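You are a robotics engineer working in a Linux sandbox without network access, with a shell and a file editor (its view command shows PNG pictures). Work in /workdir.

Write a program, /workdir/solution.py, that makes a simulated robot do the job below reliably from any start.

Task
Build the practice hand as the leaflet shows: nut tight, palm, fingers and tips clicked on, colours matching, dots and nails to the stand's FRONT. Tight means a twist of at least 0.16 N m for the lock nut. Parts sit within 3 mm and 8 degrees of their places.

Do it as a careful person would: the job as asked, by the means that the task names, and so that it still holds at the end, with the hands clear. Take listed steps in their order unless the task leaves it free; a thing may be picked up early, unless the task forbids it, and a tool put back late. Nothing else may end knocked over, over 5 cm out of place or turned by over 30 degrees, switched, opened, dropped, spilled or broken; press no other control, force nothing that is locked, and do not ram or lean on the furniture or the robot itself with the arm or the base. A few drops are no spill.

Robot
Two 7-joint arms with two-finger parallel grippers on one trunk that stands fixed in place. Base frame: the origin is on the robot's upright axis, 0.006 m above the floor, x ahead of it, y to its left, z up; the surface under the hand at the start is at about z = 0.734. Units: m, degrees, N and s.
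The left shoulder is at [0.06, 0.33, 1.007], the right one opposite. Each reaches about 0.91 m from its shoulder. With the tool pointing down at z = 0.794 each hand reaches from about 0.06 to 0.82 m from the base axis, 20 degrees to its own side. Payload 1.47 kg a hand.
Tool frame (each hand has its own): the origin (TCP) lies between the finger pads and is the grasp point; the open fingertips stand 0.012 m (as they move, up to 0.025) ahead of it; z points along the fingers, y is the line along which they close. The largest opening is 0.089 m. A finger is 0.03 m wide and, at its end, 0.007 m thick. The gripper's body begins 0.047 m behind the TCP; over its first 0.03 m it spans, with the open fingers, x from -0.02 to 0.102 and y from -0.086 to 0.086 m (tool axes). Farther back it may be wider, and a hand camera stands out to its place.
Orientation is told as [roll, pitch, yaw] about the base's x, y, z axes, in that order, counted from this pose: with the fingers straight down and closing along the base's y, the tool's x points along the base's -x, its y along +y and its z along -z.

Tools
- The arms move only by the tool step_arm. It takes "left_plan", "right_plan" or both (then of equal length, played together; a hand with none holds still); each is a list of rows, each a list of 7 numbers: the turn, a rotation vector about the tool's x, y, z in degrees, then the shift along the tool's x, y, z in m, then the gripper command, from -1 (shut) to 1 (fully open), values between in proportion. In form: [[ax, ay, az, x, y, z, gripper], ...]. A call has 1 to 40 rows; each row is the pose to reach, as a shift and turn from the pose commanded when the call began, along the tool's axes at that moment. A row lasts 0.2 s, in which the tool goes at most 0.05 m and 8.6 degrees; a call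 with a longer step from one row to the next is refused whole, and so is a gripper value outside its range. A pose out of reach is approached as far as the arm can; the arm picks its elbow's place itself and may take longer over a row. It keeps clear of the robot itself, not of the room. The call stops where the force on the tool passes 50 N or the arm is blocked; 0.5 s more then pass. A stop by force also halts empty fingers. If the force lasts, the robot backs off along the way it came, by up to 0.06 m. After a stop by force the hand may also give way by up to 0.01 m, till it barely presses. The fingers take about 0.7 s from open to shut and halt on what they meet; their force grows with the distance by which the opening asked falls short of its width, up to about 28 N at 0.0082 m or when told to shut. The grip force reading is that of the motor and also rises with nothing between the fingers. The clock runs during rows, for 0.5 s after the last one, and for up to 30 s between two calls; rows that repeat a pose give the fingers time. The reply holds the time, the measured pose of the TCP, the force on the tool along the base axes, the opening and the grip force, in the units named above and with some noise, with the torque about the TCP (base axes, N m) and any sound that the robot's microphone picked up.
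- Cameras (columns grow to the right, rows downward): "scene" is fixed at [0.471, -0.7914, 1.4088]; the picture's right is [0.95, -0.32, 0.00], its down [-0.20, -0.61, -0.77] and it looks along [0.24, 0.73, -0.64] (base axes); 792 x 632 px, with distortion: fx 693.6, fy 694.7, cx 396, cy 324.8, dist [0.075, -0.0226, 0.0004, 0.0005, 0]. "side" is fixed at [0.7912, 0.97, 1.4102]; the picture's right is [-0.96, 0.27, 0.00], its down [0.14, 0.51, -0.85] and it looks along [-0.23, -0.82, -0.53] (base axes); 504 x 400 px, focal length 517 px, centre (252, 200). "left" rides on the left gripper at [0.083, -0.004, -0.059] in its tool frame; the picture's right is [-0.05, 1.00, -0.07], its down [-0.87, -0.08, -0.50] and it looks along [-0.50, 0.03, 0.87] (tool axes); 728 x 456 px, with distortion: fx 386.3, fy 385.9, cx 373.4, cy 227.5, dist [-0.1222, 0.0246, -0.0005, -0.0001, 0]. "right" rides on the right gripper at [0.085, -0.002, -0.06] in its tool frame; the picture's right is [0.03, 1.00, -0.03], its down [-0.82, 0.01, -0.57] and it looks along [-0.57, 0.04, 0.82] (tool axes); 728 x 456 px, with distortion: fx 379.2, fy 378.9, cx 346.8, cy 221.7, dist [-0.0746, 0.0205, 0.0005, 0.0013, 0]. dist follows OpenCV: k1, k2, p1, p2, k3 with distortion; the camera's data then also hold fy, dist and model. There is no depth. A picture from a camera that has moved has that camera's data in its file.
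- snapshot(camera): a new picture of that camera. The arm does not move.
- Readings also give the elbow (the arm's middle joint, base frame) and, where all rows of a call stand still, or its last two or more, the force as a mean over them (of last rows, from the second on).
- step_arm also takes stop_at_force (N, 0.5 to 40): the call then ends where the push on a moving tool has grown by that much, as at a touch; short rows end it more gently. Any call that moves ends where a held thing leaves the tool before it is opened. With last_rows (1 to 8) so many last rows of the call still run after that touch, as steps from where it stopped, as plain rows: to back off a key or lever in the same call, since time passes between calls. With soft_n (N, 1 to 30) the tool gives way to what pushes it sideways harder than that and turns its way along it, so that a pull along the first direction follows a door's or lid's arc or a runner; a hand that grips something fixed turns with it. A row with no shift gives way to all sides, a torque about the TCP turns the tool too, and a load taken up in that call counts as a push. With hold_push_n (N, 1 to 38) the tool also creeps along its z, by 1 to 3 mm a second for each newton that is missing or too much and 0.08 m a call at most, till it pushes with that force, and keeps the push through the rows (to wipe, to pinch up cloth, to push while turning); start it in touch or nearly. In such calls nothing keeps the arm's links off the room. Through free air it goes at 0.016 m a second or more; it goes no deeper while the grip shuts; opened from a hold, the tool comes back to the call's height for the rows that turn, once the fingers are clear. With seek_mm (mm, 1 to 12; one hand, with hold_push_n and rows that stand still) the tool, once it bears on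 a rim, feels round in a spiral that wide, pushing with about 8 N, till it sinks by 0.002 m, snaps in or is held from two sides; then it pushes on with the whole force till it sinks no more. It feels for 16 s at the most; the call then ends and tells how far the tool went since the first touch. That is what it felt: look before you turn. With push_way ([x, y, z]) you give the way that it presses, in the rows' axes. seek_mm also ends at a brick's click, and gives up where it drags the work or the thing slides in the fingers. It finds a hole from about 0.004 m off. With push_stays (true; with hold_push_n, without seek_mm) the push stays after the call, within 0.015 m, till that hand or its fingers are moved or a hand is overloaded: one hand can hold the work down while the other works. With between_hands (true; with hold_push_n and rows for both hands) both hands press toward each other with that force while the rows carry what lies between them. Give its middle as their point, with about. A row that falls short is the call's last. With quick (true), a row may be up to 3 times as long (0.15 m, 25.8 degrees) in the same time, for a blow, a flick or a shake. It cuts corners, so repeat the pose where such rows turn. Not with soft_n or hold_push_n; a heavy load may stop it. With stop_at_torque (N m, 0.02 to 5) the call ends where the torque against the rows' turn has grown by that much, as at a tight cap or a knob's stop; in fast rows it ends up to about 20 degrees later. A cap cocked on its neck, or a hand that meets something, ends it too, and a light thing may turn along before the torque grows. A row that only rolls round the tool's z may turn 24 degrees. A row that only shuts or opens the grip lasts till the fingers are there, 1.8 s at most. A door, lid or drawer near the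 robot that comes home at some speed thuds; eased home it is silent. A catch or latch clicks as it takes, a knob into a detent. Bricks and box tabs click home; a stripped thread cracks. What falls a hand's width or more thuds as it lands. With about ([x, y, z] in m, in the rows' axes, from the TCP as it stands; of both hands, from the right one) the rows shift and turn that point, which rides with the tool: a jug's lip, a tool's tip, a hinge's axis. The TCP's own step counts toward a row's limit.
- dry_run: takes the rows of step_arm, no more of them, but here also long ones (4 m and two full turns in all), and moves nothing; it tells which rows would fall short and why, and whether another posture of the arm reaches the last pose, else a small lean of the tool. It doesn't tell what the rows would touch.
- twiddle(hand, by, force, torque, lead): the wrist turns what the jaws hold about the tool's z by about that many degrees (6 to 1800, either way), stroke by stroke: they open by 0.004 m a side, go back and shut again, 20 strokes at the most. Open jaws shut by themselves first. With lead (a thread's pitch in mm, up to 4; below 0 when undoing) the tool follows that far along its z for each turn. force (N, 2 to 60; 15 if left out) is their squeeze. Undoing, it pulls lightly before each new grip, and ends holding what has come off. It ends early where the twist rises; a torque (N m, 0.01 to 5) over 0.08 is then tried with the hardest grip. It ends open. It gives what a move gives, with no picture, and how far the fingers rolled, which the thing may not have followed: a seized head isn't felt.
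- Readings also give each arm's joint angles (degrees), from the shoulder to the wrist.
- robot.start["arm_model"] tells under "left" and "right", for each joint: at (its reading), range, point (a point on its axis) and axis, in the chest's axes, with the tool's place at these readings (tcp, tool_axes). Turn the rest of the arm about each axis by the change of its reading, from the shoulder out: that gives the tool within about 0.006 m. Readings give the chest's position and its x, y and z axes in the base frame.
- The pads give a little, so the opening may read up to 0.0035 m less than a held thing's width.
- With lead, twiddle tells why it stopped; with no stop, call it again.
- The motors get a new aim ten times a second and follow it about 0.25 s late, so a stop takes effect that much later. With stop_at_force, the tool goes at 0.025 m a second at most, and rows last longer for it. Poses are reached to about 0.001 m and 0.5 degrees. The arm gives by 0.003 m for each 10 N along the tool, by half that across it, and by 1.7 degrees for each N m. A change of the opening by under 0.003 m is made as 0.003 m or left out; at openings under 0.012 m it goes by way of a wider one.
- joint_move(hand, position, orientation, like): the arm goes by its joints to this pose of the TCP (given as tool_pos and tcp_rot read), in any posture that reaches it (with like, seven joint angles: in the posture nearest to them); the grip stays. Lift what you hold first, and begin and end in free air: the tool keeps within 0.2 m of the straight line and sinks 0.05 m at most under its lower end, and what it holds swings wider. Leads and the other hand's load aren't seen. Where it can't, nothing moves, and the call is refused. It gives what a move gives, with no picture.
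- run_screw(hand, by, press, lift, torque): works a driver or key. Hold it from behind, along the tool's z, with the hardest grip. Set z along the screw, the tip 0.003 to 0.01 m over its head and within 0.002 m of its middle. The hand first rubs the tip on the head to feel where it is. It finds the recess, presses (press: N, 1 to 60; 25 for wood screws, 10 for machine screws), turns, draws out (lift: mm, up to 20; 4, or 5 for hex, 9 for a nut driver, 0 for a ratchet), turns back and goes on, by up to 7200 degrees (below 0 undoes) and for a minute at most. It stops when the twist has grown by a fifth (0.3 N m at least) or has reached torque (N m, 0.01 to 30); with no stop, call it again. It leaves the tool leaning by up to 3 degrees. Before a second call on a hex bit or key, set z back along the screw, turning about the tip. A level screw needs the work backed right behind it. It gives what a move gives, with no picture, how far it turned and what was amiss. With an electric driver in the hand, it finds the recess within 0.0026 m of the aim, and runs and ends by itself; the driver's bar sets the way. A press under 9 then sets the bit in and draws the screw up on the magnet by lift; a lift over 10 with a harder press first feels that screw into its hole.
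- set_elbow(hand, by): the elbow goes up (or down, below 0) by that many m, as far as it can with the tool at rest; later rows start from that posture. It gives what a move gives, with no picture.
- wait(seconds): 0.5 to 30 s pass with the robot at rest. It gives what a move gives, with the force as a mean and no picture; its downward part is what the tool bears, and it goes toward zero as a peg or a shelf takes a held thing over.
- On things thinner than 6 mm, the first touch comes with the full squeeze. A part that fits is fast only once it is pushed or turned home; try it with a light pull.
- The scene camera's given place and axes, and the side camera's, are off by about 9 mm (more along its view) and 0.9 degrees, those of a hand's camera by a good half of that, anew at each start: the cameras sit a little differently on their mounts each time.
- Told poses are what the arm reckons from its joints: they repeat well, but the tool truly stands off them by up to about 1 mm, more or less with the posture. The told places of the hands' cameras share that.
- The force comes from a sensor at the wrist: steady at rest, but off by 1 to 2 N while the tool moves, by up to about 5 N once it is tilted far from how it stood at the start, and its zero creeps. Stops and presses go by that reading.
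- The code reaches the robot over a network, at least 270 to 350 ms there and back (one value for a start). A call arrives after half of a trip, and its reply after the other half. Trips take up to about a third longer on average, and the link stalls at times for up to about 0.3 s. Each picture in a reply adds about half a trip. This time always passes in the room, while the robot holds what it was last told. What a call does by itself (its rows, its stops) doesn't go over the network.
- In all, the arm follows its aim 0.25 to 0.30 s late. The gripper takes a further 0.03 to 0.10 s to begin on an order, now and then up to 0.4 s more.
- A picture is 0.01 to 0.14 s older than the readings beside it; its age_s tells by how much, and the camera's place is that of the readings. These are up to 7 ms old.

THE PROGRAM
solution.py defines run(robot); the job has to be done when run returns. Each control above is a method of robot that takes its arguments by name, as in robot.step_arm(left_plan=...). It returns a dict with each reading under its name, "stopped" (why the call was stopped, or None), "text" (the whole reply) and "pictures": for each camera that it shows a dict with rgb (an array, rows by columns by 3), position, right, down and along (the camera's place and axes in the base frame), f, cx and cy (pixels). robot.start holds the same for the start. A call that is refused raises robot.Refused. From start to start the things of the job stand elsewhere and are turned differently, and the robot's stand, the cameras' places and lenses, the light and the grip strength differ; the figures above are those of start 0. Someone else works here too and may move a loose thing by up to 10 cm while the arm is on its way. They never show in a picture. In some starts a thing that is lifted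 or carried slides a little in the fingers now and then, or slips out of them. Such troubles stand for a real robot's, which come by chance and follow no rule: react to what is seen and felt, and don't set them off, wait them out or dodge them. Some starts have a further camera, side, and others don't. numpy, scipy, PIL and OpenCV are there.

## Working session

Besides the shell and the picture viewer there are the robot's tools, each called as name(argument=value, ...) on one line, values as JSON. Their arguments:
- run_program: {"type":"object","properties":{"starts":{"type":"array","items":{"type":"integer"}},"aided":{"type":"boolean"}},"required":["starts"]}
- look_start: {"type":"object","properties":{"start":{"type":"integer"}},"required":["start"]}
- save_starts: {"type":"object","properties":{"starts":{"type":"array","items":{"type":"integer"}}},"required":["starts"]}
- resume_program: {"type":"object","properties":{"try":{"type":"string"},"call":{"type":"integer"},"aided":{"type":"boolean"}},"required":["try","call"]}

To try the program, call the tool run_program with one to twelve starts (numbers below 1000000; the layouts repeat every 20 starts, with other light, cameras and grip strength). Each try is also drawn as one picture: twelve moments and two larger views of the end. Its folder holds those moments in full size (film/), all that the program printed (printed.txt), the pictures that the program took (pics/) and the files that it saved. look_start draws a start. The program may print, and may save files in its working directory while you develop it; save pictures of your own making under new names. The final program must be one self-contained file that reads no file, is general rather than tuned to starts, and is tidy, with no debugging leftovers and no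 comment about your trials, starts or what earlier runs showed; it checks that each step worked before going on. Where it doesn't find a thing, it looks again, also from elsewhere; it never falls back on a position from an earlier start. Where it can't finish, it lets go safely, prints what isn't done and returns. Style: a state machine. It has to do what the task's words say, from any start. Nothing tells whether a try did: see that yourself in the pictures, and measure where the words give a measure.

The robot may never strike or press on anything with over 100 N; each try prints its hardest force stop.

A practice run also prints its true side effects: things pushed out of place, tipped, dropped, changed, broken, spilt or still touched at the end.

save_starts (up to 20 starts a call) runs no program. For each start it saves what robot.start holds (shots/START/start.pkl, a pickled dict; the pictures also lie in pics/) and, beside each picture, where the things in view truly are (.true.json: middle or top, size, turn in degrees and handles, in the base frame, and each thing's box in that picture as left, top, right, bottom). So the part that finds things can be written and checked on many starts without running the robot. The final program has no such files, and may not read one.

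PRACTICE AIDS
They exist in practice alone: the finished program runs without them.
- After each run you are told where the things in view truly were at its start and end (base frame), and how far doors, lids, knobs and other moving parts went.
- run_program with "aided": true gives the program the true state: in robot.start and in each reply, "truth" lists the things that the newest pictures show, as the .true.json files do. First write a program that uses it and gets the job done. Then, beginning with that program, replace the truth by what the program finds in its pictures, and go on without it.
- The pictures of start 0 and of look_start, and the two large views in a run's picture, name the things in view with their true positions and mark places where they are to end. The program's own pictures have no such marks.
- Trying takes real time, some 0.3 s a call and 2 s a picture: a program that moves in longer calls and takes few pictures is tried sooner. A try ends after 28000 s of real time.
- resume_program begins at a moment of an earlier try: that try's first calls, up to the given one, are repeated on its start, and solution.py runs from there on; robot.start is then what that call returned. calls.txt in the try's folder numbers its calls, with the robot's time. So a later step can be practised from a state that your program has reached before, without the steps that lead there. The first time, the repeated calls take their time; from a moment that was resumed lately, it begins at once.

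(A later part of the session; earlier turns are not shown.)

```bash
cd /workdir && cat src/f_fit.py src/g_calibrate.py src/h_bench.py src/i_mover.py
```

```text
# ---------------------------------------------------------------- fitting shapes to pictures

CONTRAST = np.array([[0.33, 0.33, 0.33], [1, -1, 0], [0.5, 0.5, -1]], np.float32).T


def outline(shape, T, view, others=()):
    """The visible points of a shape's outlines, in its own axes, and their normals in the picture."""
    eye, found = apply(inv(T), view.pose[:3, 3]), [np.zeros((0, 5))]
    for piece in shape.solids + shape.marks:
        flat = isinstance(piece, Mark)
        if piece.colour is None or flat and unit(eye - piece.middle) @ piece.normal < piece.steep:
            continue
        pixels = view.project(piece.corners, T)
        first = cv2.convexHull(pixels.astype(np.float32), returnPoints=False)[:, 0]
        second = np.roll(first, -1)
        sides = pixels[second] - pixels[first]
        run = np.r_[0, np.cumsum(norm(sides) + 1e-6)]
        count = int(min(run[-1] / 2.5, 150)) + 1
        at = (np.arange(count) + 0.5) / count * run[-1]
        k = np.searchsorted(run, at) - 1
        t = ((at - run[k]) / (run[k + 1] - run[k]))[:, None]
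        points = piece.corners[first[k]] * (1 - t) + piece.corners[second[k]] * t
        hidden = np.zeros(count, bool)
        for solid in shape.solids:
            if solid is not piece and not (flat and solid.distance(piece.middle) < 0.6):
                hidden |= solid.crossed(points, eye, -0.3 if flat else 0.3, behind=solid.colour == piece.colour)
        found.append(np.c_[points, unit(sides[k][:, ::-1] * [1, -1])][~hidden])
    found = np.vstack(found)
    if len(found):
        found = found[view.shows(apply(T, found[:, :3]), others)]
    return found[:, :3], found[:, 3:]


def edges(view, pixels, normals, reach):
    """How far along each normal the nearest strong edge lies, and how clear it is (0 to 1)."""
    steps = np.arange(-reach - 1.5, reach + 1.6, 0.5)
    line = pixels[:, None] + normals[:, None] * steps[:, None]
    along = (normals[:, ::-1] * [1, -1])[:, None]
    profile = (view.sample(line - along) + view.sample(line) + view.sample(line + along)) @ CONTRAST / 3
    slope, steps = norm(profile[:, 4:] - profile[:, :-4]), steps[3:-3]
    before, here, after = slope[:, :-2], slope[:, 1:-1], slope[:, 2:]
    merit = (here >= before) * (here > after) * here * np.exp(-0.85 * (steps / reach) ** 2)
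    best = np.arange(len(merit)), merit.argmax(1)
    a, b, c = before[best], here[best], after[best]
    offset = steps[best[1]] + 0.25 * np.clip((a - c) / np.minimum(a - 2 * b + c, -1e-9), -1, 1)
    return offset, np.clip((b - 0.04) / 0.15, 0, 1) * (merit[best] > 0)


def robust_step(slopes, offsets, trust, reach, spread, moved):
    """The least-squares step that explains the offsets, heeding no outliers and straying little from the start."""
    prior, step = 1 / np.maximum(spread, 1e-3) ** 2, np.zeros(len(moved))
    for scale in np.array([0.6, 0.4, 0.25, 0.25]) * reach:
        weighted = slopes.T * (trust / (1 + ((offsets - slopes @ step) / scale) ** 2))
        step = np.linalg.solve(weighted @ slopes + np.diag(prior), weighted @ offsets - prior * moved)
    return step


def refine(shape, T, views, spread, others=(), reaches=(6, 4, 3, 2, 2), axes=WORLD, pivot=None):
    """The pose near T that lays a shape's outlines on the pictures' edges.

    spread tells how far T may be off: three angles about the pivot and three lengths, along the given axes.
    """
    moved = np.zeros(6)
    centre = pose(axes[:3, :3], apply(T, shape.middle if pivot is None else pivot))

    def placed(x):
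        return centre @ pose(turn(x[:3]), x[3:]) @ inv(centre) @ T

    for reach in reaches:
        now, nearby = placed(moved), [placed(moved + d) for d in 0.01 * np.eye(6)]
        rows = [np.zeros((0, 8))]
        for view in views:
            points, normals = outline(shape, now, view, others)
            if len(points) > 3:
                pixels = view.project(points, now)
                slopes = [((view.project(points, P) - pixels) * normals).sum(1) * 100 for P in nearby]
                rows.append(np.column_stack([*slopes, *edges(view, pixels, normals, reach)]))
        rows = np.vstack(rows)
        moved += robust_step(rows[:, :6], rows[:, 6], 0.5 * rows[:, 7], reach, spread, moved)
    return placed(moved)


def support(shape, T, views, others=()):
    """The share of a shape's visible outlines that lies on edges of the pictures."""
    hits = [np.zeros(6)]
    for view in views:
        points, normals = outline(shape, T, view, others)
        if len(points):
            offset, clear = edges(view, view.project(points, T), normals, 4)
            slack = 0.7 + 0.4 * view.focal[0] / norm(T[:3, 3] - view.pose[:3, 3])
            hits.append(clear * np.exp(-0.5 * (offset / slack) ** 2))
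    return np.concatenate(hits).mean()


# ---------------------------------------------------------------- where the hand cameras truly sit

def tie_points(views):
    """Features seen in two views: the views' indices, and the sight lines in each camera's axes."""
    sift, features, ties = cv2.SIFT_create(1200, contrastThreshold=0.012, enable_precise_upscale=True), [], []
    for view in views:
        keys, codes = sift.detectAndCompute(cv2.cvtColor(view.rgb, cv2.COLOR_RGB2GRAY), 1 - view.covered(view.blockers, 40))
        features.append((view.rays([k.pt for k in keys]), np.sqrt(codes / codes.sum(1, keepdims=True))))
    for i, j in itertools.combinations(range(len(views)), 2):
        gaps = np.sqrt(np.maximum(2 - 2 * features[i][1] @ features[j][1].T, 0))
        match, two = gaps.argmin(1), np.partition(gaps, 1, axis=1)
        good = (two[:, 0] < 0.72 * two[:, 1]) & (gaps.argmin(0)[match] == np.arange(len(match)))
        ties.append(np.c_[np.tile([i, j], (good.sum(), 1)), features[i][0][good], features[j][0][match[good]]])
    ties = np.vstack(ties)
    return ties[:, :2].astype(int), ties[:, 2:].reshape(-1, 2, 3)


def misses(poses, pairs, rays):
    """By what angle each pair of sight lines fails to meet."""
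    a, b = np.einsum("nkij,nkj->kni", poses[pairs, :3, :3], rays)
    base = poses[pairs[:, 1], :3, 3] - poses[pairs[:, 0], :3, 3]
    n, m = np.cross(base, a), np.cross(base, b)
    return np.degrees((n * b).sum(1) / (np.hypot(norm(n), norm(m)) + 1e-9))


class Cameras:
    """Takes pictures with the hand cameras and corrects their told places."""

    def __init__(self, rig):
        self.rig = rig
        self.told = {h: inv(rig.tool(h)) @ View(rig.robot.start["pictures"][h]).told for h in HANDS}
        self.mounts = dict(self.told)
        self.greys = {h: np.full(3, 130.0) for h in HANDS}

    def snap(self, hand):
        view = View(self.rig.call("snapshot", camera=hand)["pictures"][hand], hand, self.rig.joints(hand))
        view.grey = self.greys[hand]
        view.blockers = [(gripper_shape(round(self.rig.opening(h)), h != hand), self.rig.tool(h)) for h in HANDS]
        return self.place(view)

    def place(self, view):
        view.tool = view.told @ inv(self.told[view.hand]) @ self.rig.arms[view.hand].correction(view.joints)
        view.pose = view.tool @ self.mounts[view.hand]
        return view


class Calibration:
    """Finds the cameras' mounts and the joints' zero errors from views taken with open jaws."""

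    SPREAD = np.repeat([0.6, 7, 0.1] * 2, [3, 3, 7] * 2)

    def __init__(self, cameras, views):
        self.cameras, self.views, self.pads = cameras, views, open_pads_shape()
        self.errors = np.zeros(len(self.SPREAD))
        self.pairs, self.rays = tie_points(views)
        self.adjust([], (24, 12, 6, 4), with_outlines=False)
        for hand, errors in zip(HANDS, self.errors.reshape(2, -1)):
            own = [self.from_tool(view) for view in views if view.hand == hand]
            errors[3:6] -= refine(self.pads, WORLD, own, (0, 0, 0, 9, 9, 9), reaches=(28, 18, 10, 6, 3))[:3, 3]
        self.adjust([], (8, 4, 3, 2))

    def from_tool(self, view):
        view = copy(view)
        view.pose, view.blockers = self.cameras.mounts[view.hand], []
        return view

    def assume(self, x, things):
        """Puts a set of errors into force. Returns each sighting as a view, a shape and a pose."""
        errors, moves = np.split(x, [len(self.errors)])
        for hand, e in zip(HANDS, errors.reshape(2, -1)):
            self.cameras.mounts[hand] = pose(turn(e[:3]), e[3:6]) @ self.cameras.told[hand]
            self.cameras.rig.arms[hand].zeros = e[6:]
        things = [(shape, T @ pose(turn(m[:3]), m[3:])) for (shape, T), m in zip(things, moves.reshape(-1, 6))]
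        return ([(view, *thing) for view in map(self.cameras.place, self.views) for thing in things]
                + [(self.from_tool(view), self.pads, WORLD) for view in self.views])

    def adjust(self, things, reaches, with_outlines=True):
        """Fits the errors, and the poses of the things in view, the first of which is level. Returns those poses."""
        spread = np.r_[self.SPREAD, np.full(6 * len(things), 3.0)]
        spread[len(self.SPREAD):][:2] = 1e-3
        x = np.r_[self.errors, np.zeros(6 * len(things))]
        for reach in reaches:
            marks = self.measure(self.assume(x, things), things, reach) if with_outlines else {}

            def misfits(x):
                sightings = self.assume(x, things)
                return np.concatenate([((sightings[k][0].project(points, sightings[k][2]) - pixels) * normals).sum(1)
                                       for k, (points, normals, pixels, _) in marks.items()]
                                      + [6.5 * misses(np.array([v.pose for v in self.views]), self.pairs, self.rays)])

            misfit = misfits(x)
            slopes = np.array([(misfits(x + d) - misfit) * 100 for d in 0.01 * np.eye(len(x))]).T
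            trust = np.concatenate([mark[3] for mark in marks.values()] + [np.full(len(self.pairs), 2.0)])
            x += robust_step(slopes, -misfit, trust, reach, spread, x)
        self.errors = x[:len(self.errors)]
        return [T for _, _, T in self.assume(x, things)[:len(things)]]

    def measure(self, sightings, things, reach):
        """The outline points of each sighting, with the edges found for them."""
        marks = {}
        for k, (view, shape, T) in enumerate(sightings):
            points, normals = outline(shape, T, view, [t for t in things if t[0] is not shape and shape is not self.pads])
            if len(points) > 3:
                offset, clear = edges(view, view.project(points, T), normals, reach)
                marks[k] = (points, normals, view.project(points, T) + normals * offset[:, None],
                            clear * (0.2 if shape is self.pads else 0.7))
        return marks


# ---------------------------------------------------------------- the work place

def zone(*corners):
    return Solid(None, *corners)


TABLE_EDGE = BOARD_Y[0] - 61
UNSEEN = Shape([zone(box((250, 1500), (-1500, 1500), (0, 895))), zone(box((885, 1500), (-1500, 1500), (0, 1100)))])
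OFF_LIMITS = Shape(dict(
    board=zone(box(BOARD_X, BOARD_Y, (-50, 0))),
    table=zone(box((-1000, 1000), (TABLE_EDGE, 900), (-700, -BOARD_THICK))),
    tub=zone(box((-900, -428), (-190, 260), (-50, 78)), box((-900, -470), (-150, 200), (145,))),
    towel=zone(box((490, 900), (-190, 200), (-50, 0)), box((540, 900), (-190, 200), (65,))),
    leaflet=zone(box((-480, 300), (177, 600), (-50, -8)), box((-480, 300), (290, 600), (320,)))).values())
TRUNK = Shape([zone(box((-200, 110), (-240, 240), (0, 1030)))])


class Bench:
    """What is known of the work place: the board, the parts and the room that the arms keep out of."""

    def __init__(self, parts):
        self.parts, self.board = parts, None

    def things(self, but=()):
        """The shapes and poses of all that stands on the table."""
        fixed = [] if self.board is None else [(STAND, self.board), (PINS, self.board)]
        return fixed + [(p.shape, p.pose) for p in self.parts if p.pose is not None and p not in but]

    def seat(self, part):
        return (self.seat(part.parent) if part.parent else self.board) @ part.seat

    def summit(self):
        """The height of the highest point of what is built so far."""
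        return max([self.board[2, 3] + ROD_TOP] + [p.pose[2, 3] + p.shape.height for p in self.parts if p.fitted])

    def ground(self, points):
        """The height of the board or the table under points."""
        x, y, _ = np.moveaxis(apply(inv(self.board), points), -1, 0)
        outside = np.max([BOARD_X[0] - x, x - BOARD_X[1], BOARD_Y[0] - y, y - BOARD_Y[1]], 0)
        return self.board[2, 3] - BOARD_THICK * (outside > 0)

    def room(self, points):
        """The least distance of points from the zones that are off limits."""
        zones = [(TRUNK, WORLD), (UNSEEN, WORLD) if self.board is None else (OFF_LIMITS, self.board)]
        return min(solid.distance(local).min() for shape, T in zones
                   for local in [apply(inv(T), points)] for solid in shape.solids)


# ---------------------------------------------------------------- moving about

LINK_RADIUS = 55.0
SIGHT = unit([-0.42, 0, 0.91])


@dataclass
class Hold:
    """A part in the jaws, with its pose in the tool's axes."""
    part: "Part"
    pose: np.ndarray
    width: float


def box_gaps(boxes, points):
    """The distance from each box to the nearest of the points."""
    d = np.maximum(boxes[:, None, 0] - points, points - boxes[:, None, 1])
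    return (norm(np.maximum(d, 0)) + np.minimum(d.max(-1), 0)).min(1, initial=1e3)


def box_corners(boxes):
    return boxes[:, list(itertools.product((0, 1), repeat=3)), np.arange(3)]


class Mover:
    """Takes the arms from posture to posture, clear of the work and of each other."""

    def __init__(self, rig, bench):
        self.rig, self.bench = rig, bench
        self.holds, self.trails = dict.fromkeys(HANDS), {hand: [] for hand in HANDS}
        self.homes = {hand: self.home_posture(hand) for hand in HANDS}

    def home_posture(self, hand):
        arm = self.rig.arms[hand]
        postures = arm.postures(pose(frame([0.6, 0, -1], X), arm.shoulder * [1, 1.2, 1] + [400, 0, 90]))
        return postures[np.argmin(arm.strain(postures) + abs(postures[:, [2, 6]]).sum(1) / 200)]

    def check_hold(self, hand):
        hold = self.holds[hand]
        if hold and self.rig.opening(hand) < 0.6 * hold.width:
            self.holds[hand], hold.part.last_seen = None, self.rig.tool(hand)[:3, 3]
            raise Trouble(f"the {hold.part.name} slipped out of the jaws")

    def tool_for(self, hand, T):
        """The tool's pose that gives the held part the pose T; a round part is turned no more than need be."""
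        hold = self.holds[hand]
        if not hold.part.shape.keyed:
            now = self.rig.tool(hand) @ hold.pose
            T = pose(turn_onto(now[:3, 2], T[:3, 2]) @ now[:3, :3], T[:3, 3])
        return T @ inv(hold.pose)

    def links(self, hand, joints):
        """The tool's pose, and the centres of balls that hold the arm."""
        arm = self.rig.arms[hand]
        T, (elbow, bend, wrist, back, neck) = arm.forward(joints)
        return T, np.vstack([np.linspace(arm.shoulder, elbow, 5), (elbow + bend) / 2, np.linspace(bend, wrist, 6), back, neck])

    def boxes(self, hand, opening=None):
        hold = self.holds[hand]
        opening = round(self.rig.opening(hand) if opening is None else opening)
        if hold is None:
            return gripper_boxes(opening, opening)
        corners = apply(hold.pose, hold.part.shape.corners)
        return np.r_[gripper_boxes(opening, opening), [[corners.min(0), corners.max(0)]]]

    def gauge(self, hand, opening=None, beside=None):
        """A function that tells an arm's clearance in a posture, beside the other arm as it stands or is given."""
        boxes, other = self.boxes(hand, opening), OTHER[hand]
        corners = box_corners(boxes).reshape(-1, 3)
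        low, high = corners.min(0) - 40, corners.max(0) + 40
        there, balls = self.links(other, self.rig.joints(other) if beside is None else beside)
        things = self.bench.things() + [(gripper_shape(round(self.rig.opening(other))), there)]
        if self.holds[other]:
            things.append((self.holds[other].part.shape, there @ self.holds[other].pose))
        cloud = np.vstack([apply(T, shape.sketch) for shape, T in things])

        def clearance(joints):
            T, own = self.links(hand, joints)
            local = apply(inv(T), cloud)
            return min(box_gaps(boxes, local[((local > low) & (local < high)).all(1)]).min(),
                       box_gaps(boxes, apply(inv(T), balls)).min() - LINK_RADIUS - 10,
                       cdist(own, cloud).min() - LINK_RADIUS, cdist(own, balls).min() - 2 * LINK_RADIUS - 15,
                       self.bench.room(apply(T, corners)), self.bench.room(own[3:]) - LINK_RADIUS,
                       3 * (box_gaps(boxes, apply(inv(T), own[:10])).min() - LINK_RADIUS))
        return clearance

    def passable(self, hand, start, end, clearance, ends):
        """Whether the arm can swing straight from one posture to another; near the ends it may pass closer."""
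        arm = self.rig.arms[hand]
        way = np.linspace(start, end, int(abs(end - start).max() / 2) + 8)
        places = arm.forward(way)[0][:, :3, 3]
        if (norm(places - np.linspace(places[0], places[-1], len(way))).max() > 160
                or places[:, 2].min() < min(places[0, 2], places[-1, 2]) - 35):
            return False
        needed = np.minimum(np.min([gap + 0.2 * norm(places - place) for place, gap in ends], 0), 28)
        return all(clearance(way[i]) > needed[i] for i in np.argsort(np.arange(len(way)) * 0.618 % 1)[::-1])

    def waypoints(self, hand, start, goal, extra):
        """Postures by which an arm may go: where it has been, above and behind the straight way, and some at random."""
        arm = self.rig.arms[hand]
        first, last = arm.forward(np.array([start, goal]))[0]
        nodes = [self.homes[hand], *self.trails[hand][-5:-1], arm.nudged(start, -70 * first[:3, 2]), arm.nudged(goal, -70 * last[:3, 2])]
        steps = itertools.product((0, 0.3, 0.5, 0.7, 1), (50 * Z, 120 * Z, 230 * Z, 100 * (Z - X), 330 * Z - 80 * X), [0])
        strays = zip(DICE.random(extra), DICE.normal(130 * Z - 50 * X, 80, (extra, 3)), DICE.normal(0, 20, (extra, 7)))
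        for share, step, bend in (*steps, *strays):
            between = start + share * (goal - start) + bend
            nodes.append(arm.nudged(between, blend(first, last, share)[:3, 3] + step - arm.forward(between)[0][:3, 3]))
        return nodes

    def route(self, hand, goal, extra=0):
        """The postures by which the arm gets to the goal, or None."""
        arm, start, clearance = self.rig.arms[hand], self.rig.joints(hand), self.gauge(hand)
        ends = [(arm.forward(q)[0][:3, 3], min(clearance(q), 8) - 2) for q in (start, goal)]
        if self.passable(hand, start, goal, clearance, ends):
            return [goal]
        nodes = [start, goal] + [q for q in self.waypoints(hand, start, goal, extra) if clearance(q) > 10]
        cost = cdist(nodes, nodes, "chebyshev") + 30
        while True:
            before = dijkstra(cost, indices=0, return_predecessors=True)[1]
            if before[1] < 0:
                return None
            path = [1]
            while path[0]:
                path.insert(0, before[path[0]])
            for i, j in itertools.pairwise(path):
                if not self.passable(hand, nodes[i], nodes[j], clearance, ends):
                    cost[i, j] = cost[j, i] = 0
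                    break
            else:
                return [nodes[i] for i in path[1:]]

    def is_at(self, hand, posture):
        return abs(posture - self.rig.joints(hand)).max() < 12 and max(apart(self.rig.tool(hand), self.links(hand, posture)[0])) < 3

    def travel(self, hand, goal, route=None):
        if self.is_at(hand, goal):
            return
        other = OTHER[hand]
        route = route or self.route(hand, goal) or self.route(hand, goal, 40)
        if route is None and not self.holds[other] and (way_home := self.route(other, self.homes[other], 40)):
            self.travel(other, self.homes[other], way_home)
            route = self.route(hand, goal, 80)
        if route is None:
            raise Trouble(f"no free way for the {hand} arm")
        for posture in route:
            stopped = self.rig.swing(hand, posture)["stopped"]
            self.trails[hand].append(self.rig.joints(hand))
            self.check_hold(hand)
            if stopped:
                raise Trouble(f"the {hand} arm was stopped: {stopped}")

    def park(self, hand):
        self.travel(hand, self.homes[hand])

    def posture(self, hand, *poses, near=None):
        """The easiest posture at the first pose from which the arm can go on through the others, and its cost."""
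        arm, later, cost = self.rig.arms[hand], None, 0
        for T in reversed(poses):
            postures = arm.postures(T)
            if not len(postures):
                return None, np.inf
            if later is not None:
                step = cdist(postures, later, "chebyshev")
                cost = (cost + np.where(step < 35, step / 30, np.inf)).min(1)
            later, cost = postures, cost + arm.strain(postures) / len(poses)
        cost += abs(later - (self.rig.joints(hand) if near is None else near)).max(1) / 150
        return (later[cost.argmin()] if np.isfinite(cost.min()) else None), cost.min()

    def viewpoint(self, hand, target, way, distance, rolls=range(0, 360, 30)):
        """The easiest free posture in which a hand's camera looks at a target along a way, and its cost."""
        options, clearance = [], self.gauge(hand)
        upright = frame(way, Z + 0.3 * unit(target - self.rig.arms[hand].shoulder))
        for roll in rolls:
            R = upright @ rot(2, roll) @ frame(SIGHT, X).T
            options.append(self.posture(hand, pose(R, target - distance * unit(way) - R @ [84, 0, -60])))
        for posture, cost in sorted(options, key=itemgetter(1)):
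            if posture is not None and clearance(posture) > 14:
                return posture, cost
        return None, np.inf


def downward(azimuth, slope):
    """The direction that runs along an azimuth and so many degrees below the level."""
    return rot(2, azimuth) @ rot(1, slope) @ X
```

```bash
cd /workdir && cat src/l_grasp.py src/m_planner.py src/p_job.py
```

```text
# ---------------------------------------------------------------- grasps

SIDEWAYS, DEPTHS = np.arange(-32, 33.0), np.arange(-20, 37.0)
MARGIN, PAD_CORNER = 1.8, 3.85
PICK_SPARE, RELEASE_SPARE = 12, 6
FIRM, LIGHT = 0.55, 0.25


class Approach:
    """One way in which the jaws can come at a handle; how deep and how far sideways they go is still open."""

    def __init__(self, shape, handle, roll, tilt):
        self.handle, R = handle, rot(2, roll) @ rot(1, tilt) @ TOOL_DOWN
        span = shape.cloud[shape.cloud[:, 2] <= handle.points[:, 2].max()] @ R[:, 1]
        self.width = np.ptp(span)
        self.base = pose(R, handle.points.mean(0) + R @ [0, (span.max() + span.min()) / 2, -fingertip(self.width)])
        self.askew = shape.keyed * abs(np.sin(np.radians(2 * roll)))

    @cached_property
    def cover(self):
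        """How well the pads cover the handle, for each of the SIDEWAYS and DEPTHS."""
        x, _, z = ((self.handle.points - self.handle.points.mean(0)) @ self.base[:3, :3]).T
        covered = within(SIDEWAYS[:, None] - x, -13, 13, 2) @ within(DEPTHS - z[:, None], 3, 34, 2)
        return np.minimum(covered / self.handle.enough, 1) - 0.002 * np.hypot(SIDEWAYS[:, None], DEPTHS - 12)


@lru_cache(maxsize=2)
def approaches(shape):
    return [Approach(shape, h, roll, tilt) for h in shape.handles for roll in h.rolls for tilt in h.tilts]


@dataclass
class Grasp:
    """The tool's pose in a part's axes, the part's width between the jaws, and how far back they are clear of it."""
    pose: np.ndarray
    width: float
    back: float
    merit: float


class Site:
    """A part in one pose, with what stands around it. The part comes or goes from rise above."""

    def __init__(self, bench, part, T, spare, rise=40.0, things=None):
        self.bench, self.pose, self.spare, self.rise, self.shape = bench, T, spare, rise, part.shape
        floor = grid(*[np.arange(-54, 55, 3)] * 2).reshape(-1, 3) + apply(T, part.shape.middle)
        floor[:, 2] = bench.ground(floor)
        self.level = floor[:, 2].min()
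        things = bench.things([part]) if things is None else things
        around = apply(inv(T), np.vstack([apply(P, s.cloud) for s, P in things] + [floor[floor[:, 2] > self.level]]))
        self.around, self.known = around[norm(around) < 230], {}

    def ground_depths(self, approach, boxes):
        T = self.pose @ approach.base
        pads, rest = np.split(apply(T, box_corners(boxes)).reshape(-1, 3), [16])
        rest = rest[apply(inv(self.bench.board), rest + 8 * T[:3, 2])[:, 1] > TABLE_EDGE]
        rounding = PAD_CORNER * (abs(T[2, 0]) + abs(T[2, 2]) - np.hypot(T[2, 0], T[2, 2]))
        gap = min(pads[:, 2].min() + rounding - self.level, (rest[:, 2] - self.bench.ground(rest)).min(initial=1e3) - 2)
        return (gap - MARGIN + SIDEWAYS * T[2, 0]) / max(-T[2, 2], 0.01)

    def depths(self, approach):
        """How deep the jaws can come in freely, for each of the SIDEWAYS."""
        if approach not in self.known:
            boxes = gripper_boxes(round(approach.width), round(approach.width + self.spare))
            limit = self.ground_depths(approach, boxes)
            if limit.max() > DEPTHS[0]:
                own, around = (apply(inv(approach.base), points) for points in (self.shape.cloud, self.around))
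                own[:, 1] = np.maximum(abs(own[:, 1]) - MARGIN - 0.3, 0)
                x, y, z = np.r_[own, around].T.copy()
                for low, high in boxes + [[-MARGIN], [MARGIN]]:
                    near = (y > low[1]) & (y < high[1]) & (x > low[0] - 32) & (x < high[0] + 32) & (z < high[2] + 40)
                    off = x[near, None] - SIDEWAYS
                    first = np.where((off > low[0]) & (off < high[0]), z[near, None], 1e3).min(0, initial=1e3)
                    limit = np.minimum(limit, first - high[2])
            self.known[approach] = limit
        return self.known[approach]

    def poses(self, grasp):
        """The tool's poses before the part, at it, and with the part raised."""
        T = self.pose @ grasp.pose
        return [T @ shift(-grasp.back * Z), T, shift(self.rise * Z) @ T]


def best_grasp(approach, sites, least):
    """The best grasp of an approach that is free at all the sites and covers enough, or None."""
    limit = np.inf
    for site in sites:
        limit = np.minimum(limit, site.depths(approach))
        free = (DEPTHS <= limit[:, None]) & (approach.cover > least)
        if not free.any():
            return None
    slack = np.clip(ndimage.minimum_filter1d(limit, 5)[:, None] - DEPTHS, -2, 3)
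    merit = np.where(free, approach.cover + 0.02 * slack, -1)
    i, j = np.unravel_index(merit.argmax(), merit.shape)
    G = approach.base @ shift([SIDEWAYS[i], 0, DEPTHS[j]])
    inside = fingertip(approach.width) - apply(inv(G), sites[0].shape.corners)[:, 2].min()
    slant = abs((sites[0].pose @ G)[2, 1])
    return Grasp(G, approach.width, inside + 18, merit[i, j] - 0.12 * approach.askew - 0.4 * slant)


# ---------------------------------------------------------------- planning how a part gets to its seat

@dataclass
class Move:
    """One hand takes a part, starting from a posture, and brings it to a goal."""
    hand: str
    grasp: Grasp
    posture: np.ndarray
    goal: Site
    cost: float


@dataclass
class Plan:
    """The next move, which ends on the seat, on the board, or where the other hand takes the part over."""
    move: Move
    seats: bool = False
    takeover: Move = None
    meeting: np.ndarray = None


def free_spots(bench, part, ys, most):
    """Places on the board, well apart, where a part is clear of other things and near both arms."""
    spots = apply(bench.board, grid(range(-330, 331, 10), ys).reshape(-1, 3))
    taken = np.vstack([apply(T, shape.sketch) for shape, T in bench.things([part])])
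    room = cdist(spots[:, :2], taken[:, :2]).min(1)
    merit = np.minimum(room, 60) - 0.06 * norm(spots[:, :2] - [400, 60]) + 4 * part.setbacks * DICE.random(len(spots))
    merit[room < 14 + 0.8 * part.shape.radius] = -np.inf
    for _ in range(most):
        if np.isfinite(merit.max()):
            yield spots[merit.argmax()]
            merit[norm(spots - spots[merit.argmax()]) < 70] = -np.inf


def ups(shape, rests):
    """The directions in a shape that may point up as it lies in some of its rests."""
    rolls = (0, 180) if shape is PALM else range(0, 360, 5)
    return [(rot(0, tilt) @ rot(2, roll))[2] for tilt, _ in rests for roll in rolls]


def lying_sites(bench, part, up):
    """For a few free spots, the part resting there at several turns, with a direction of it up."""
    shape, R = part.shape, frame(up, X + 0.1 * Y).T
    laid = pose(R, -R @ shape.middle * [1, 1, 0] - (shape.corners @ up).min() * Z)
    for spot in free_spots(bench, part, range(round(shape.radius) - 100, 40, 10), 4):
        yield [Site(bench, part, pose(rot(2, yaw), spot) @ laid, PICK_SPARE) for yaw in range(0, 360, 40)]


def resting_site(mover, hand):
    """Where a hand can lay its part down, however that sits in the jaws."""
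    hold = mover.holds[hand]
    shape, gripper = hold.part.shape, apply(inv(hold.pose), gripper_shape(round(hold.width)).corners)
    up = max(ups(shape, shape.rests), key=lambda up: min((gripper @ up).min() - (shape.corners @ up).min(), 1) + 0.5 * up[2])
    for sites in lying_sites(mover.bench, hold.part, up):
        costs = [mover.posture(hand, shift(s.rise * Z) @ s.pose @ inv(hold.pose), s.pose @ inv(hold.pose))[1] for s in sites]
        if np.isfinite(min(costs)):
            return sites[np.argmin(costs)]
    raise Trouble(f"no place to lay the {hold.part.name} down")


class Planner:
    """Plans for one part where it now lies. After setbacks it also chooses what is not quite the best."""

    def __init__(self, mover, part):
        self.mover, self.bench, self.arms, self.part = mover, mover.bench, mover.rig.arms, part
        self.gauges = {}
        self.here = Site(self.bench, part, part.pose, PICK_SPARE)
        seat = self.bench.seat(part)
        self.seats = [Site(self.bench, part, seat @ pose(rot(2, yaw)), RELEASE_SPARE, self.bench.summit() + 16 - seat[2, 3])
                      for yaw in ([0] if part.shape.keyed else range(0, 360, 40))]

    def reach(self, hand, poses, opening, near, beside=None):
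        """The posture at the first of some poses and its cost, if the arm is free all along them."""
        posture, cost = self.mover.posture(hand, *poses, near=near)
        if posture is None:
            return None, np.inf
        beside = self.mover.homes[OTHER[hand]] if beside is None else beside
        key = hand, round(opening), tuple(beside)
        if key not in self.gauges:
            self.gauges[key] = self.mover.gauge(hand, opening, beside)
        balls = self.mover.links(hand, posture)[1][8:] + poses[1][:3, 3] - poses[0][:3, 3]
        corners = apply(poses[1], box_corners(gripper_boxes(round(opening), round(opening))[2:]))
        if min(self.bench.room(corners), self.bench.room(balls) - LINK_RADIUS, self.gauges[key](posture)) < 2:
            return None, np.inf
        return posture, cost + max(max(self.arms[hand].stretch(T) for T in poses) - 600, 0) / 25

    def grasps(self, sites, least, hands=HANDS, reached=slice(None)):
        """The hands and grasps that may suit the sites, the most promising first, each with a rough cost."""
        options = []
        for approach in approaches(self.part.shape):
            tools = [site.pose @ approach.base for site in sites[reached]]
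            if max(T[2, 2] for T in tools) > 0.05:
                continue
            stretch = {hand: max(self.arms[hand].stretch(T) for T in tools) for hand in hands}
            grasp = min(stretch.values()) < 655 and best_grasp(approach, sites, least)
            if grasp:
                grasp.merit += 0.025 * min(self.part.setbacks, 5) * DICE.normal()
                options += [(max(stretch[hand] - 560, 0) / 40 - 5 * grasp.merit, hand, grasp)
                            for hand in hands if stretch[hand] < 655]
        return [option[1:] for option in sorted(options, key=itemgetter(0))]

    def moves(self, source, goal, least, first):
        """Possible moves from one site to another. The site named first is the one that is asked about most often."""
        for hand, grasp in self.grasps([first, source, goal], least):
            posture, cost = self.reach(hand, source.poses(grasp), grasp.width + PICK_SPARE, self.mover.homes[hand])
            if posture is not None:
                cost += self.reach(hand, goal.poses(grasp)[::-1], grasp.width, posture)[1]
                if np.isfinite(cost):
                    yield Move(hand, grasp, posture, goal, cost - 5 * grasp.merit)

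    def best_move(self, source, goals, least):
        found = [move for goal in goals for move in itertools.islice(
            self.moves(source, goal, least, source if source is self.here else goal), 5)]
        return min(found, key=lambda move: move.cost, default=None)

    def by_standing(self):
        """A plan that stands the part on the board so that it can be seated from there.

        Near the table's edge even a level gripper has room to do that.
        """
        options = []
        for spot in free_spots(self.bench, self.part, (-112, -104), 6):
            for yaw in range(0, 360, 20):
                site = Site(self.bench, self.part, pose(self.bench.board[:3, :3] @ rot(2, yaw), spot), PICK_SPARE)
                move = self.best_move(self.here, [site], FIRM)
                onward = move and self.best_move(site, self.seats[:1], FIRM)
                if onward or move and self.part.pose[2, 2] < 0.9:
                    options.append((move.cost + (onward.cost if onward else 4), move))
            if any(cost < 0 for cost, _ in options):
                break
        return options and Plan(min(options, key=itemgetter(0))[1])

    def by_moving_closer(self):
        """A plan that lays the part, as it lies, in a free place near the arms."""
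        shape = self.part.shape
        for sites in lying_sites(self.bench, self.part, max(ups(shape, shape.rests[:2]), key=self.part.pose[2, :3].dot)):
            move = norm(apply(sites[0].pose, shape.middle) - self.part.centre) > 40 and self.best_move(self.here, sites, LIGHT)
            if move:
                return Plan(move)
        return None

    def meeting(self, giver, given, taken):
        """The postures in which one hand offers the part and the other waits before it, and their cost."""
        taker, options = OTHER[giver], []
        for x, way, roll in itertools.product((-130, 130), BEARINGS[::3], range(0, 360, 45)):
            R = frame(way, X) @ rot(2, roll)
            T = pose(R, apply(self.bench.board, [x, -50, 150]) - R @ self.part.shape.middle)
            offer, take = T @ given.pose, T @ taken.pose
            stretches = np.array([self.arms[giver].stretch(offer), self.arms[taker].stretch(take)])
            if max(offer[2, 2], take[2, 2]) < 0.1 and stretches.max() < 610:
                options.append((abs(stretches - 450).max(), offer, take))
        for _, offer, take in sorted(options, key=itemgetter(0)):
            first, cost = self.reach(giver, [offer, offer @ shift(-given.back * Z)], given.width, self.mover.homes[giver])
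            if first is not None:
                second, more = self.reach(taker, [take @ shift(-taken.back * Z), take], taken.width + 2 * PICK_SPARE,
                                          self.mover.homes[taker], first)
                if second is not None:
                    yield first, second, cost + more

    def by_handing_over(self):
        """A plan in which one hand picks the part up and the other takes it from there to the seat."""
        plans = []
        for giver, given in self.grasps([self.here], FIRM)[:12]:
            posture, cost = self.reach(giver, self.here.poses(given), given.width + PICK_SPARE, self.mover.homes[giver])
            if posture is None:
                continue
            taker, gripper = OTHER[giver], gripper_shape(round(given.width + RELEASE_SPARE))
            held = shift(1e3 * Z) @ self.here.pose
            aloft = Site(self.bench, self.part, held, 2 * PICK_SPARE,
                         things=[(gripper, held @ given.pose @ shift(step)) for step in (5 * X, -5 * X, -30 * Z)])
            onward = ((seat, taken, self.reach(taker, seat.poses(taken)[::-1], taken.width, self.mover.homes[taker])[1])
                      for seat in self.seats for _, taken in self.grasps([seat, aloft], FIRM, [taker], slice(1)))
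            for seat, taken, more in itertools.islice((o for o in onward if np.isfinite(o[2])), 4):
                for first, second, effort in itertools.islice(self.meeting(giver, given, taken), 4):
                    total = cost + more + effort + abs(first - posture).max() / 150 - 5 * (given.merit + taken.merit)
                    plans.append(Plan(Move(giver, given, posture, aloft, total), False, Move(taker, taken, second, seat, 0), first))
        return min(plans, key=lambda plan: plan.move.cost, default=None)

    def plan(self):
        move = self.best_move(self.here, self.seats, FIRM)
        plan = Plan(move, seats=True) if move else self.by_standing() or self.by_handing_over() or self.by_moving_closer()
        if plan is None:
            raise Trouble(f"no way to grip the {self.part.name}")
        return plan


# ---------------------------------------------------------------- the job

MOST_SETBACKS = 12


class State(Enum):
    SURVEY = auto()
    CHOOSE = auto()
    LOCATE = auto()
    PICK = auto()
    SET_DOWN = auto()
    HAND_OVER = auto()
    PUT_ON = auto()
    TIGHTEN = auto()
    CHECK = auto()
    RECOVER = auto()
    FINISH = auto()
    DONE = auto()


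class Job:
    """The state machine. Each state is a method of its name that returns the next state, or raises Trouble."""

    def __init__(self, robot):
        self.bench = Bench(make_kit())
        self.mover = Mover(Rig(robot), self.bench)
        self.eyes = Eyes(self.mover)
        self.hands = Hands(self.eyes)
        self.part, self.plan, self.move = self.bench.parts[0], None, None

    def run(self):
        state = State.SURVEY
        while state is not State.DONE:
            try:
                state = getattr(self, state.name.lower())()
            except Trouble as trouble:
                print(f"{state.name.lower()}: {trouble}")
                self.part.setbacks += 1
                state = State.RECOVER if self.part.setbacks < MOST_SETBACKS + 3 else State.FINISH

    def survey(self):
        self.eyes.survey(DICE.uniform(-50, 50, 3) * [1, 1, 0] * min(self.part.setbacks, 1))
        return State.CHOOSE

    def choose(self):
        left = [part for part in self.bench.parts if not part.fitted]
        if not left or left[0].setbacks >= MOST_SETBACKS:
            return State.FINISH
        self.part = left[0]
        return State.LOCATE

    def locate(self):
        if self.part.pose is None and self.part.last_seen is not None:
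            self.eyes.search(self.part)
        if self.part.pose is None:
            self.part.setbacks += 1
            return State.SURVEY
        self.eyes.inspect(self.part)
        return State.PICK

    def pick(self):
        self.plan = Planner(self.mover, self.part).plan()
        self.move = self.plan.move
        self.hands.pick(self.part, self.move)
        return State.PUT_ON if self.plan.seats else State.HAND_OVER if self.plan.takeover else State.SET_DOWN

    def set_down(self):
        self.hands.set_down(self.move.hand, self.move.goal)
        return State.PICK

    def hand_over(self):
        self.hands.hand_over(self.plan)
        self.move = self.plan.takeover
        return State.PUT_ON

    def put_on(self):
        self.hands.put_on(self.move.hand, self.move.goal)
        return State.TIGHTEN if self.part.shape is NUT else State.CHECK

    def tighten(self):
        self.hands.tighten(self.part)
        self.part.pose = self.bench.seat(self.part)
        return State.CHECK

    def check(self):
        self.eyes.misfit(self.part)
        self.part.pose, self.part.fitted = self.bench.seat(self.part), True
        return State.CHOOSE

    def recover(self):
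        for hand in sorted(HANDS, key=lambda hand: self.mover.holds[hand] is not None):
            self.hands.withdraw(hand)
        return State.CHOOSE

    def finish(self):
        for hand in HANDS:
            try:
                self.mover.park(hand)
            except Trouble as trouble:
                print(f"finish: {trouble}")
        left = [part.name for part in self.bench.parts if not part.fitted]
        print("Not done: " + ", ".join(left) if left else "The practice hand is built.")
        return State.DONE


def run(robot):
    Job(robot).run()
```

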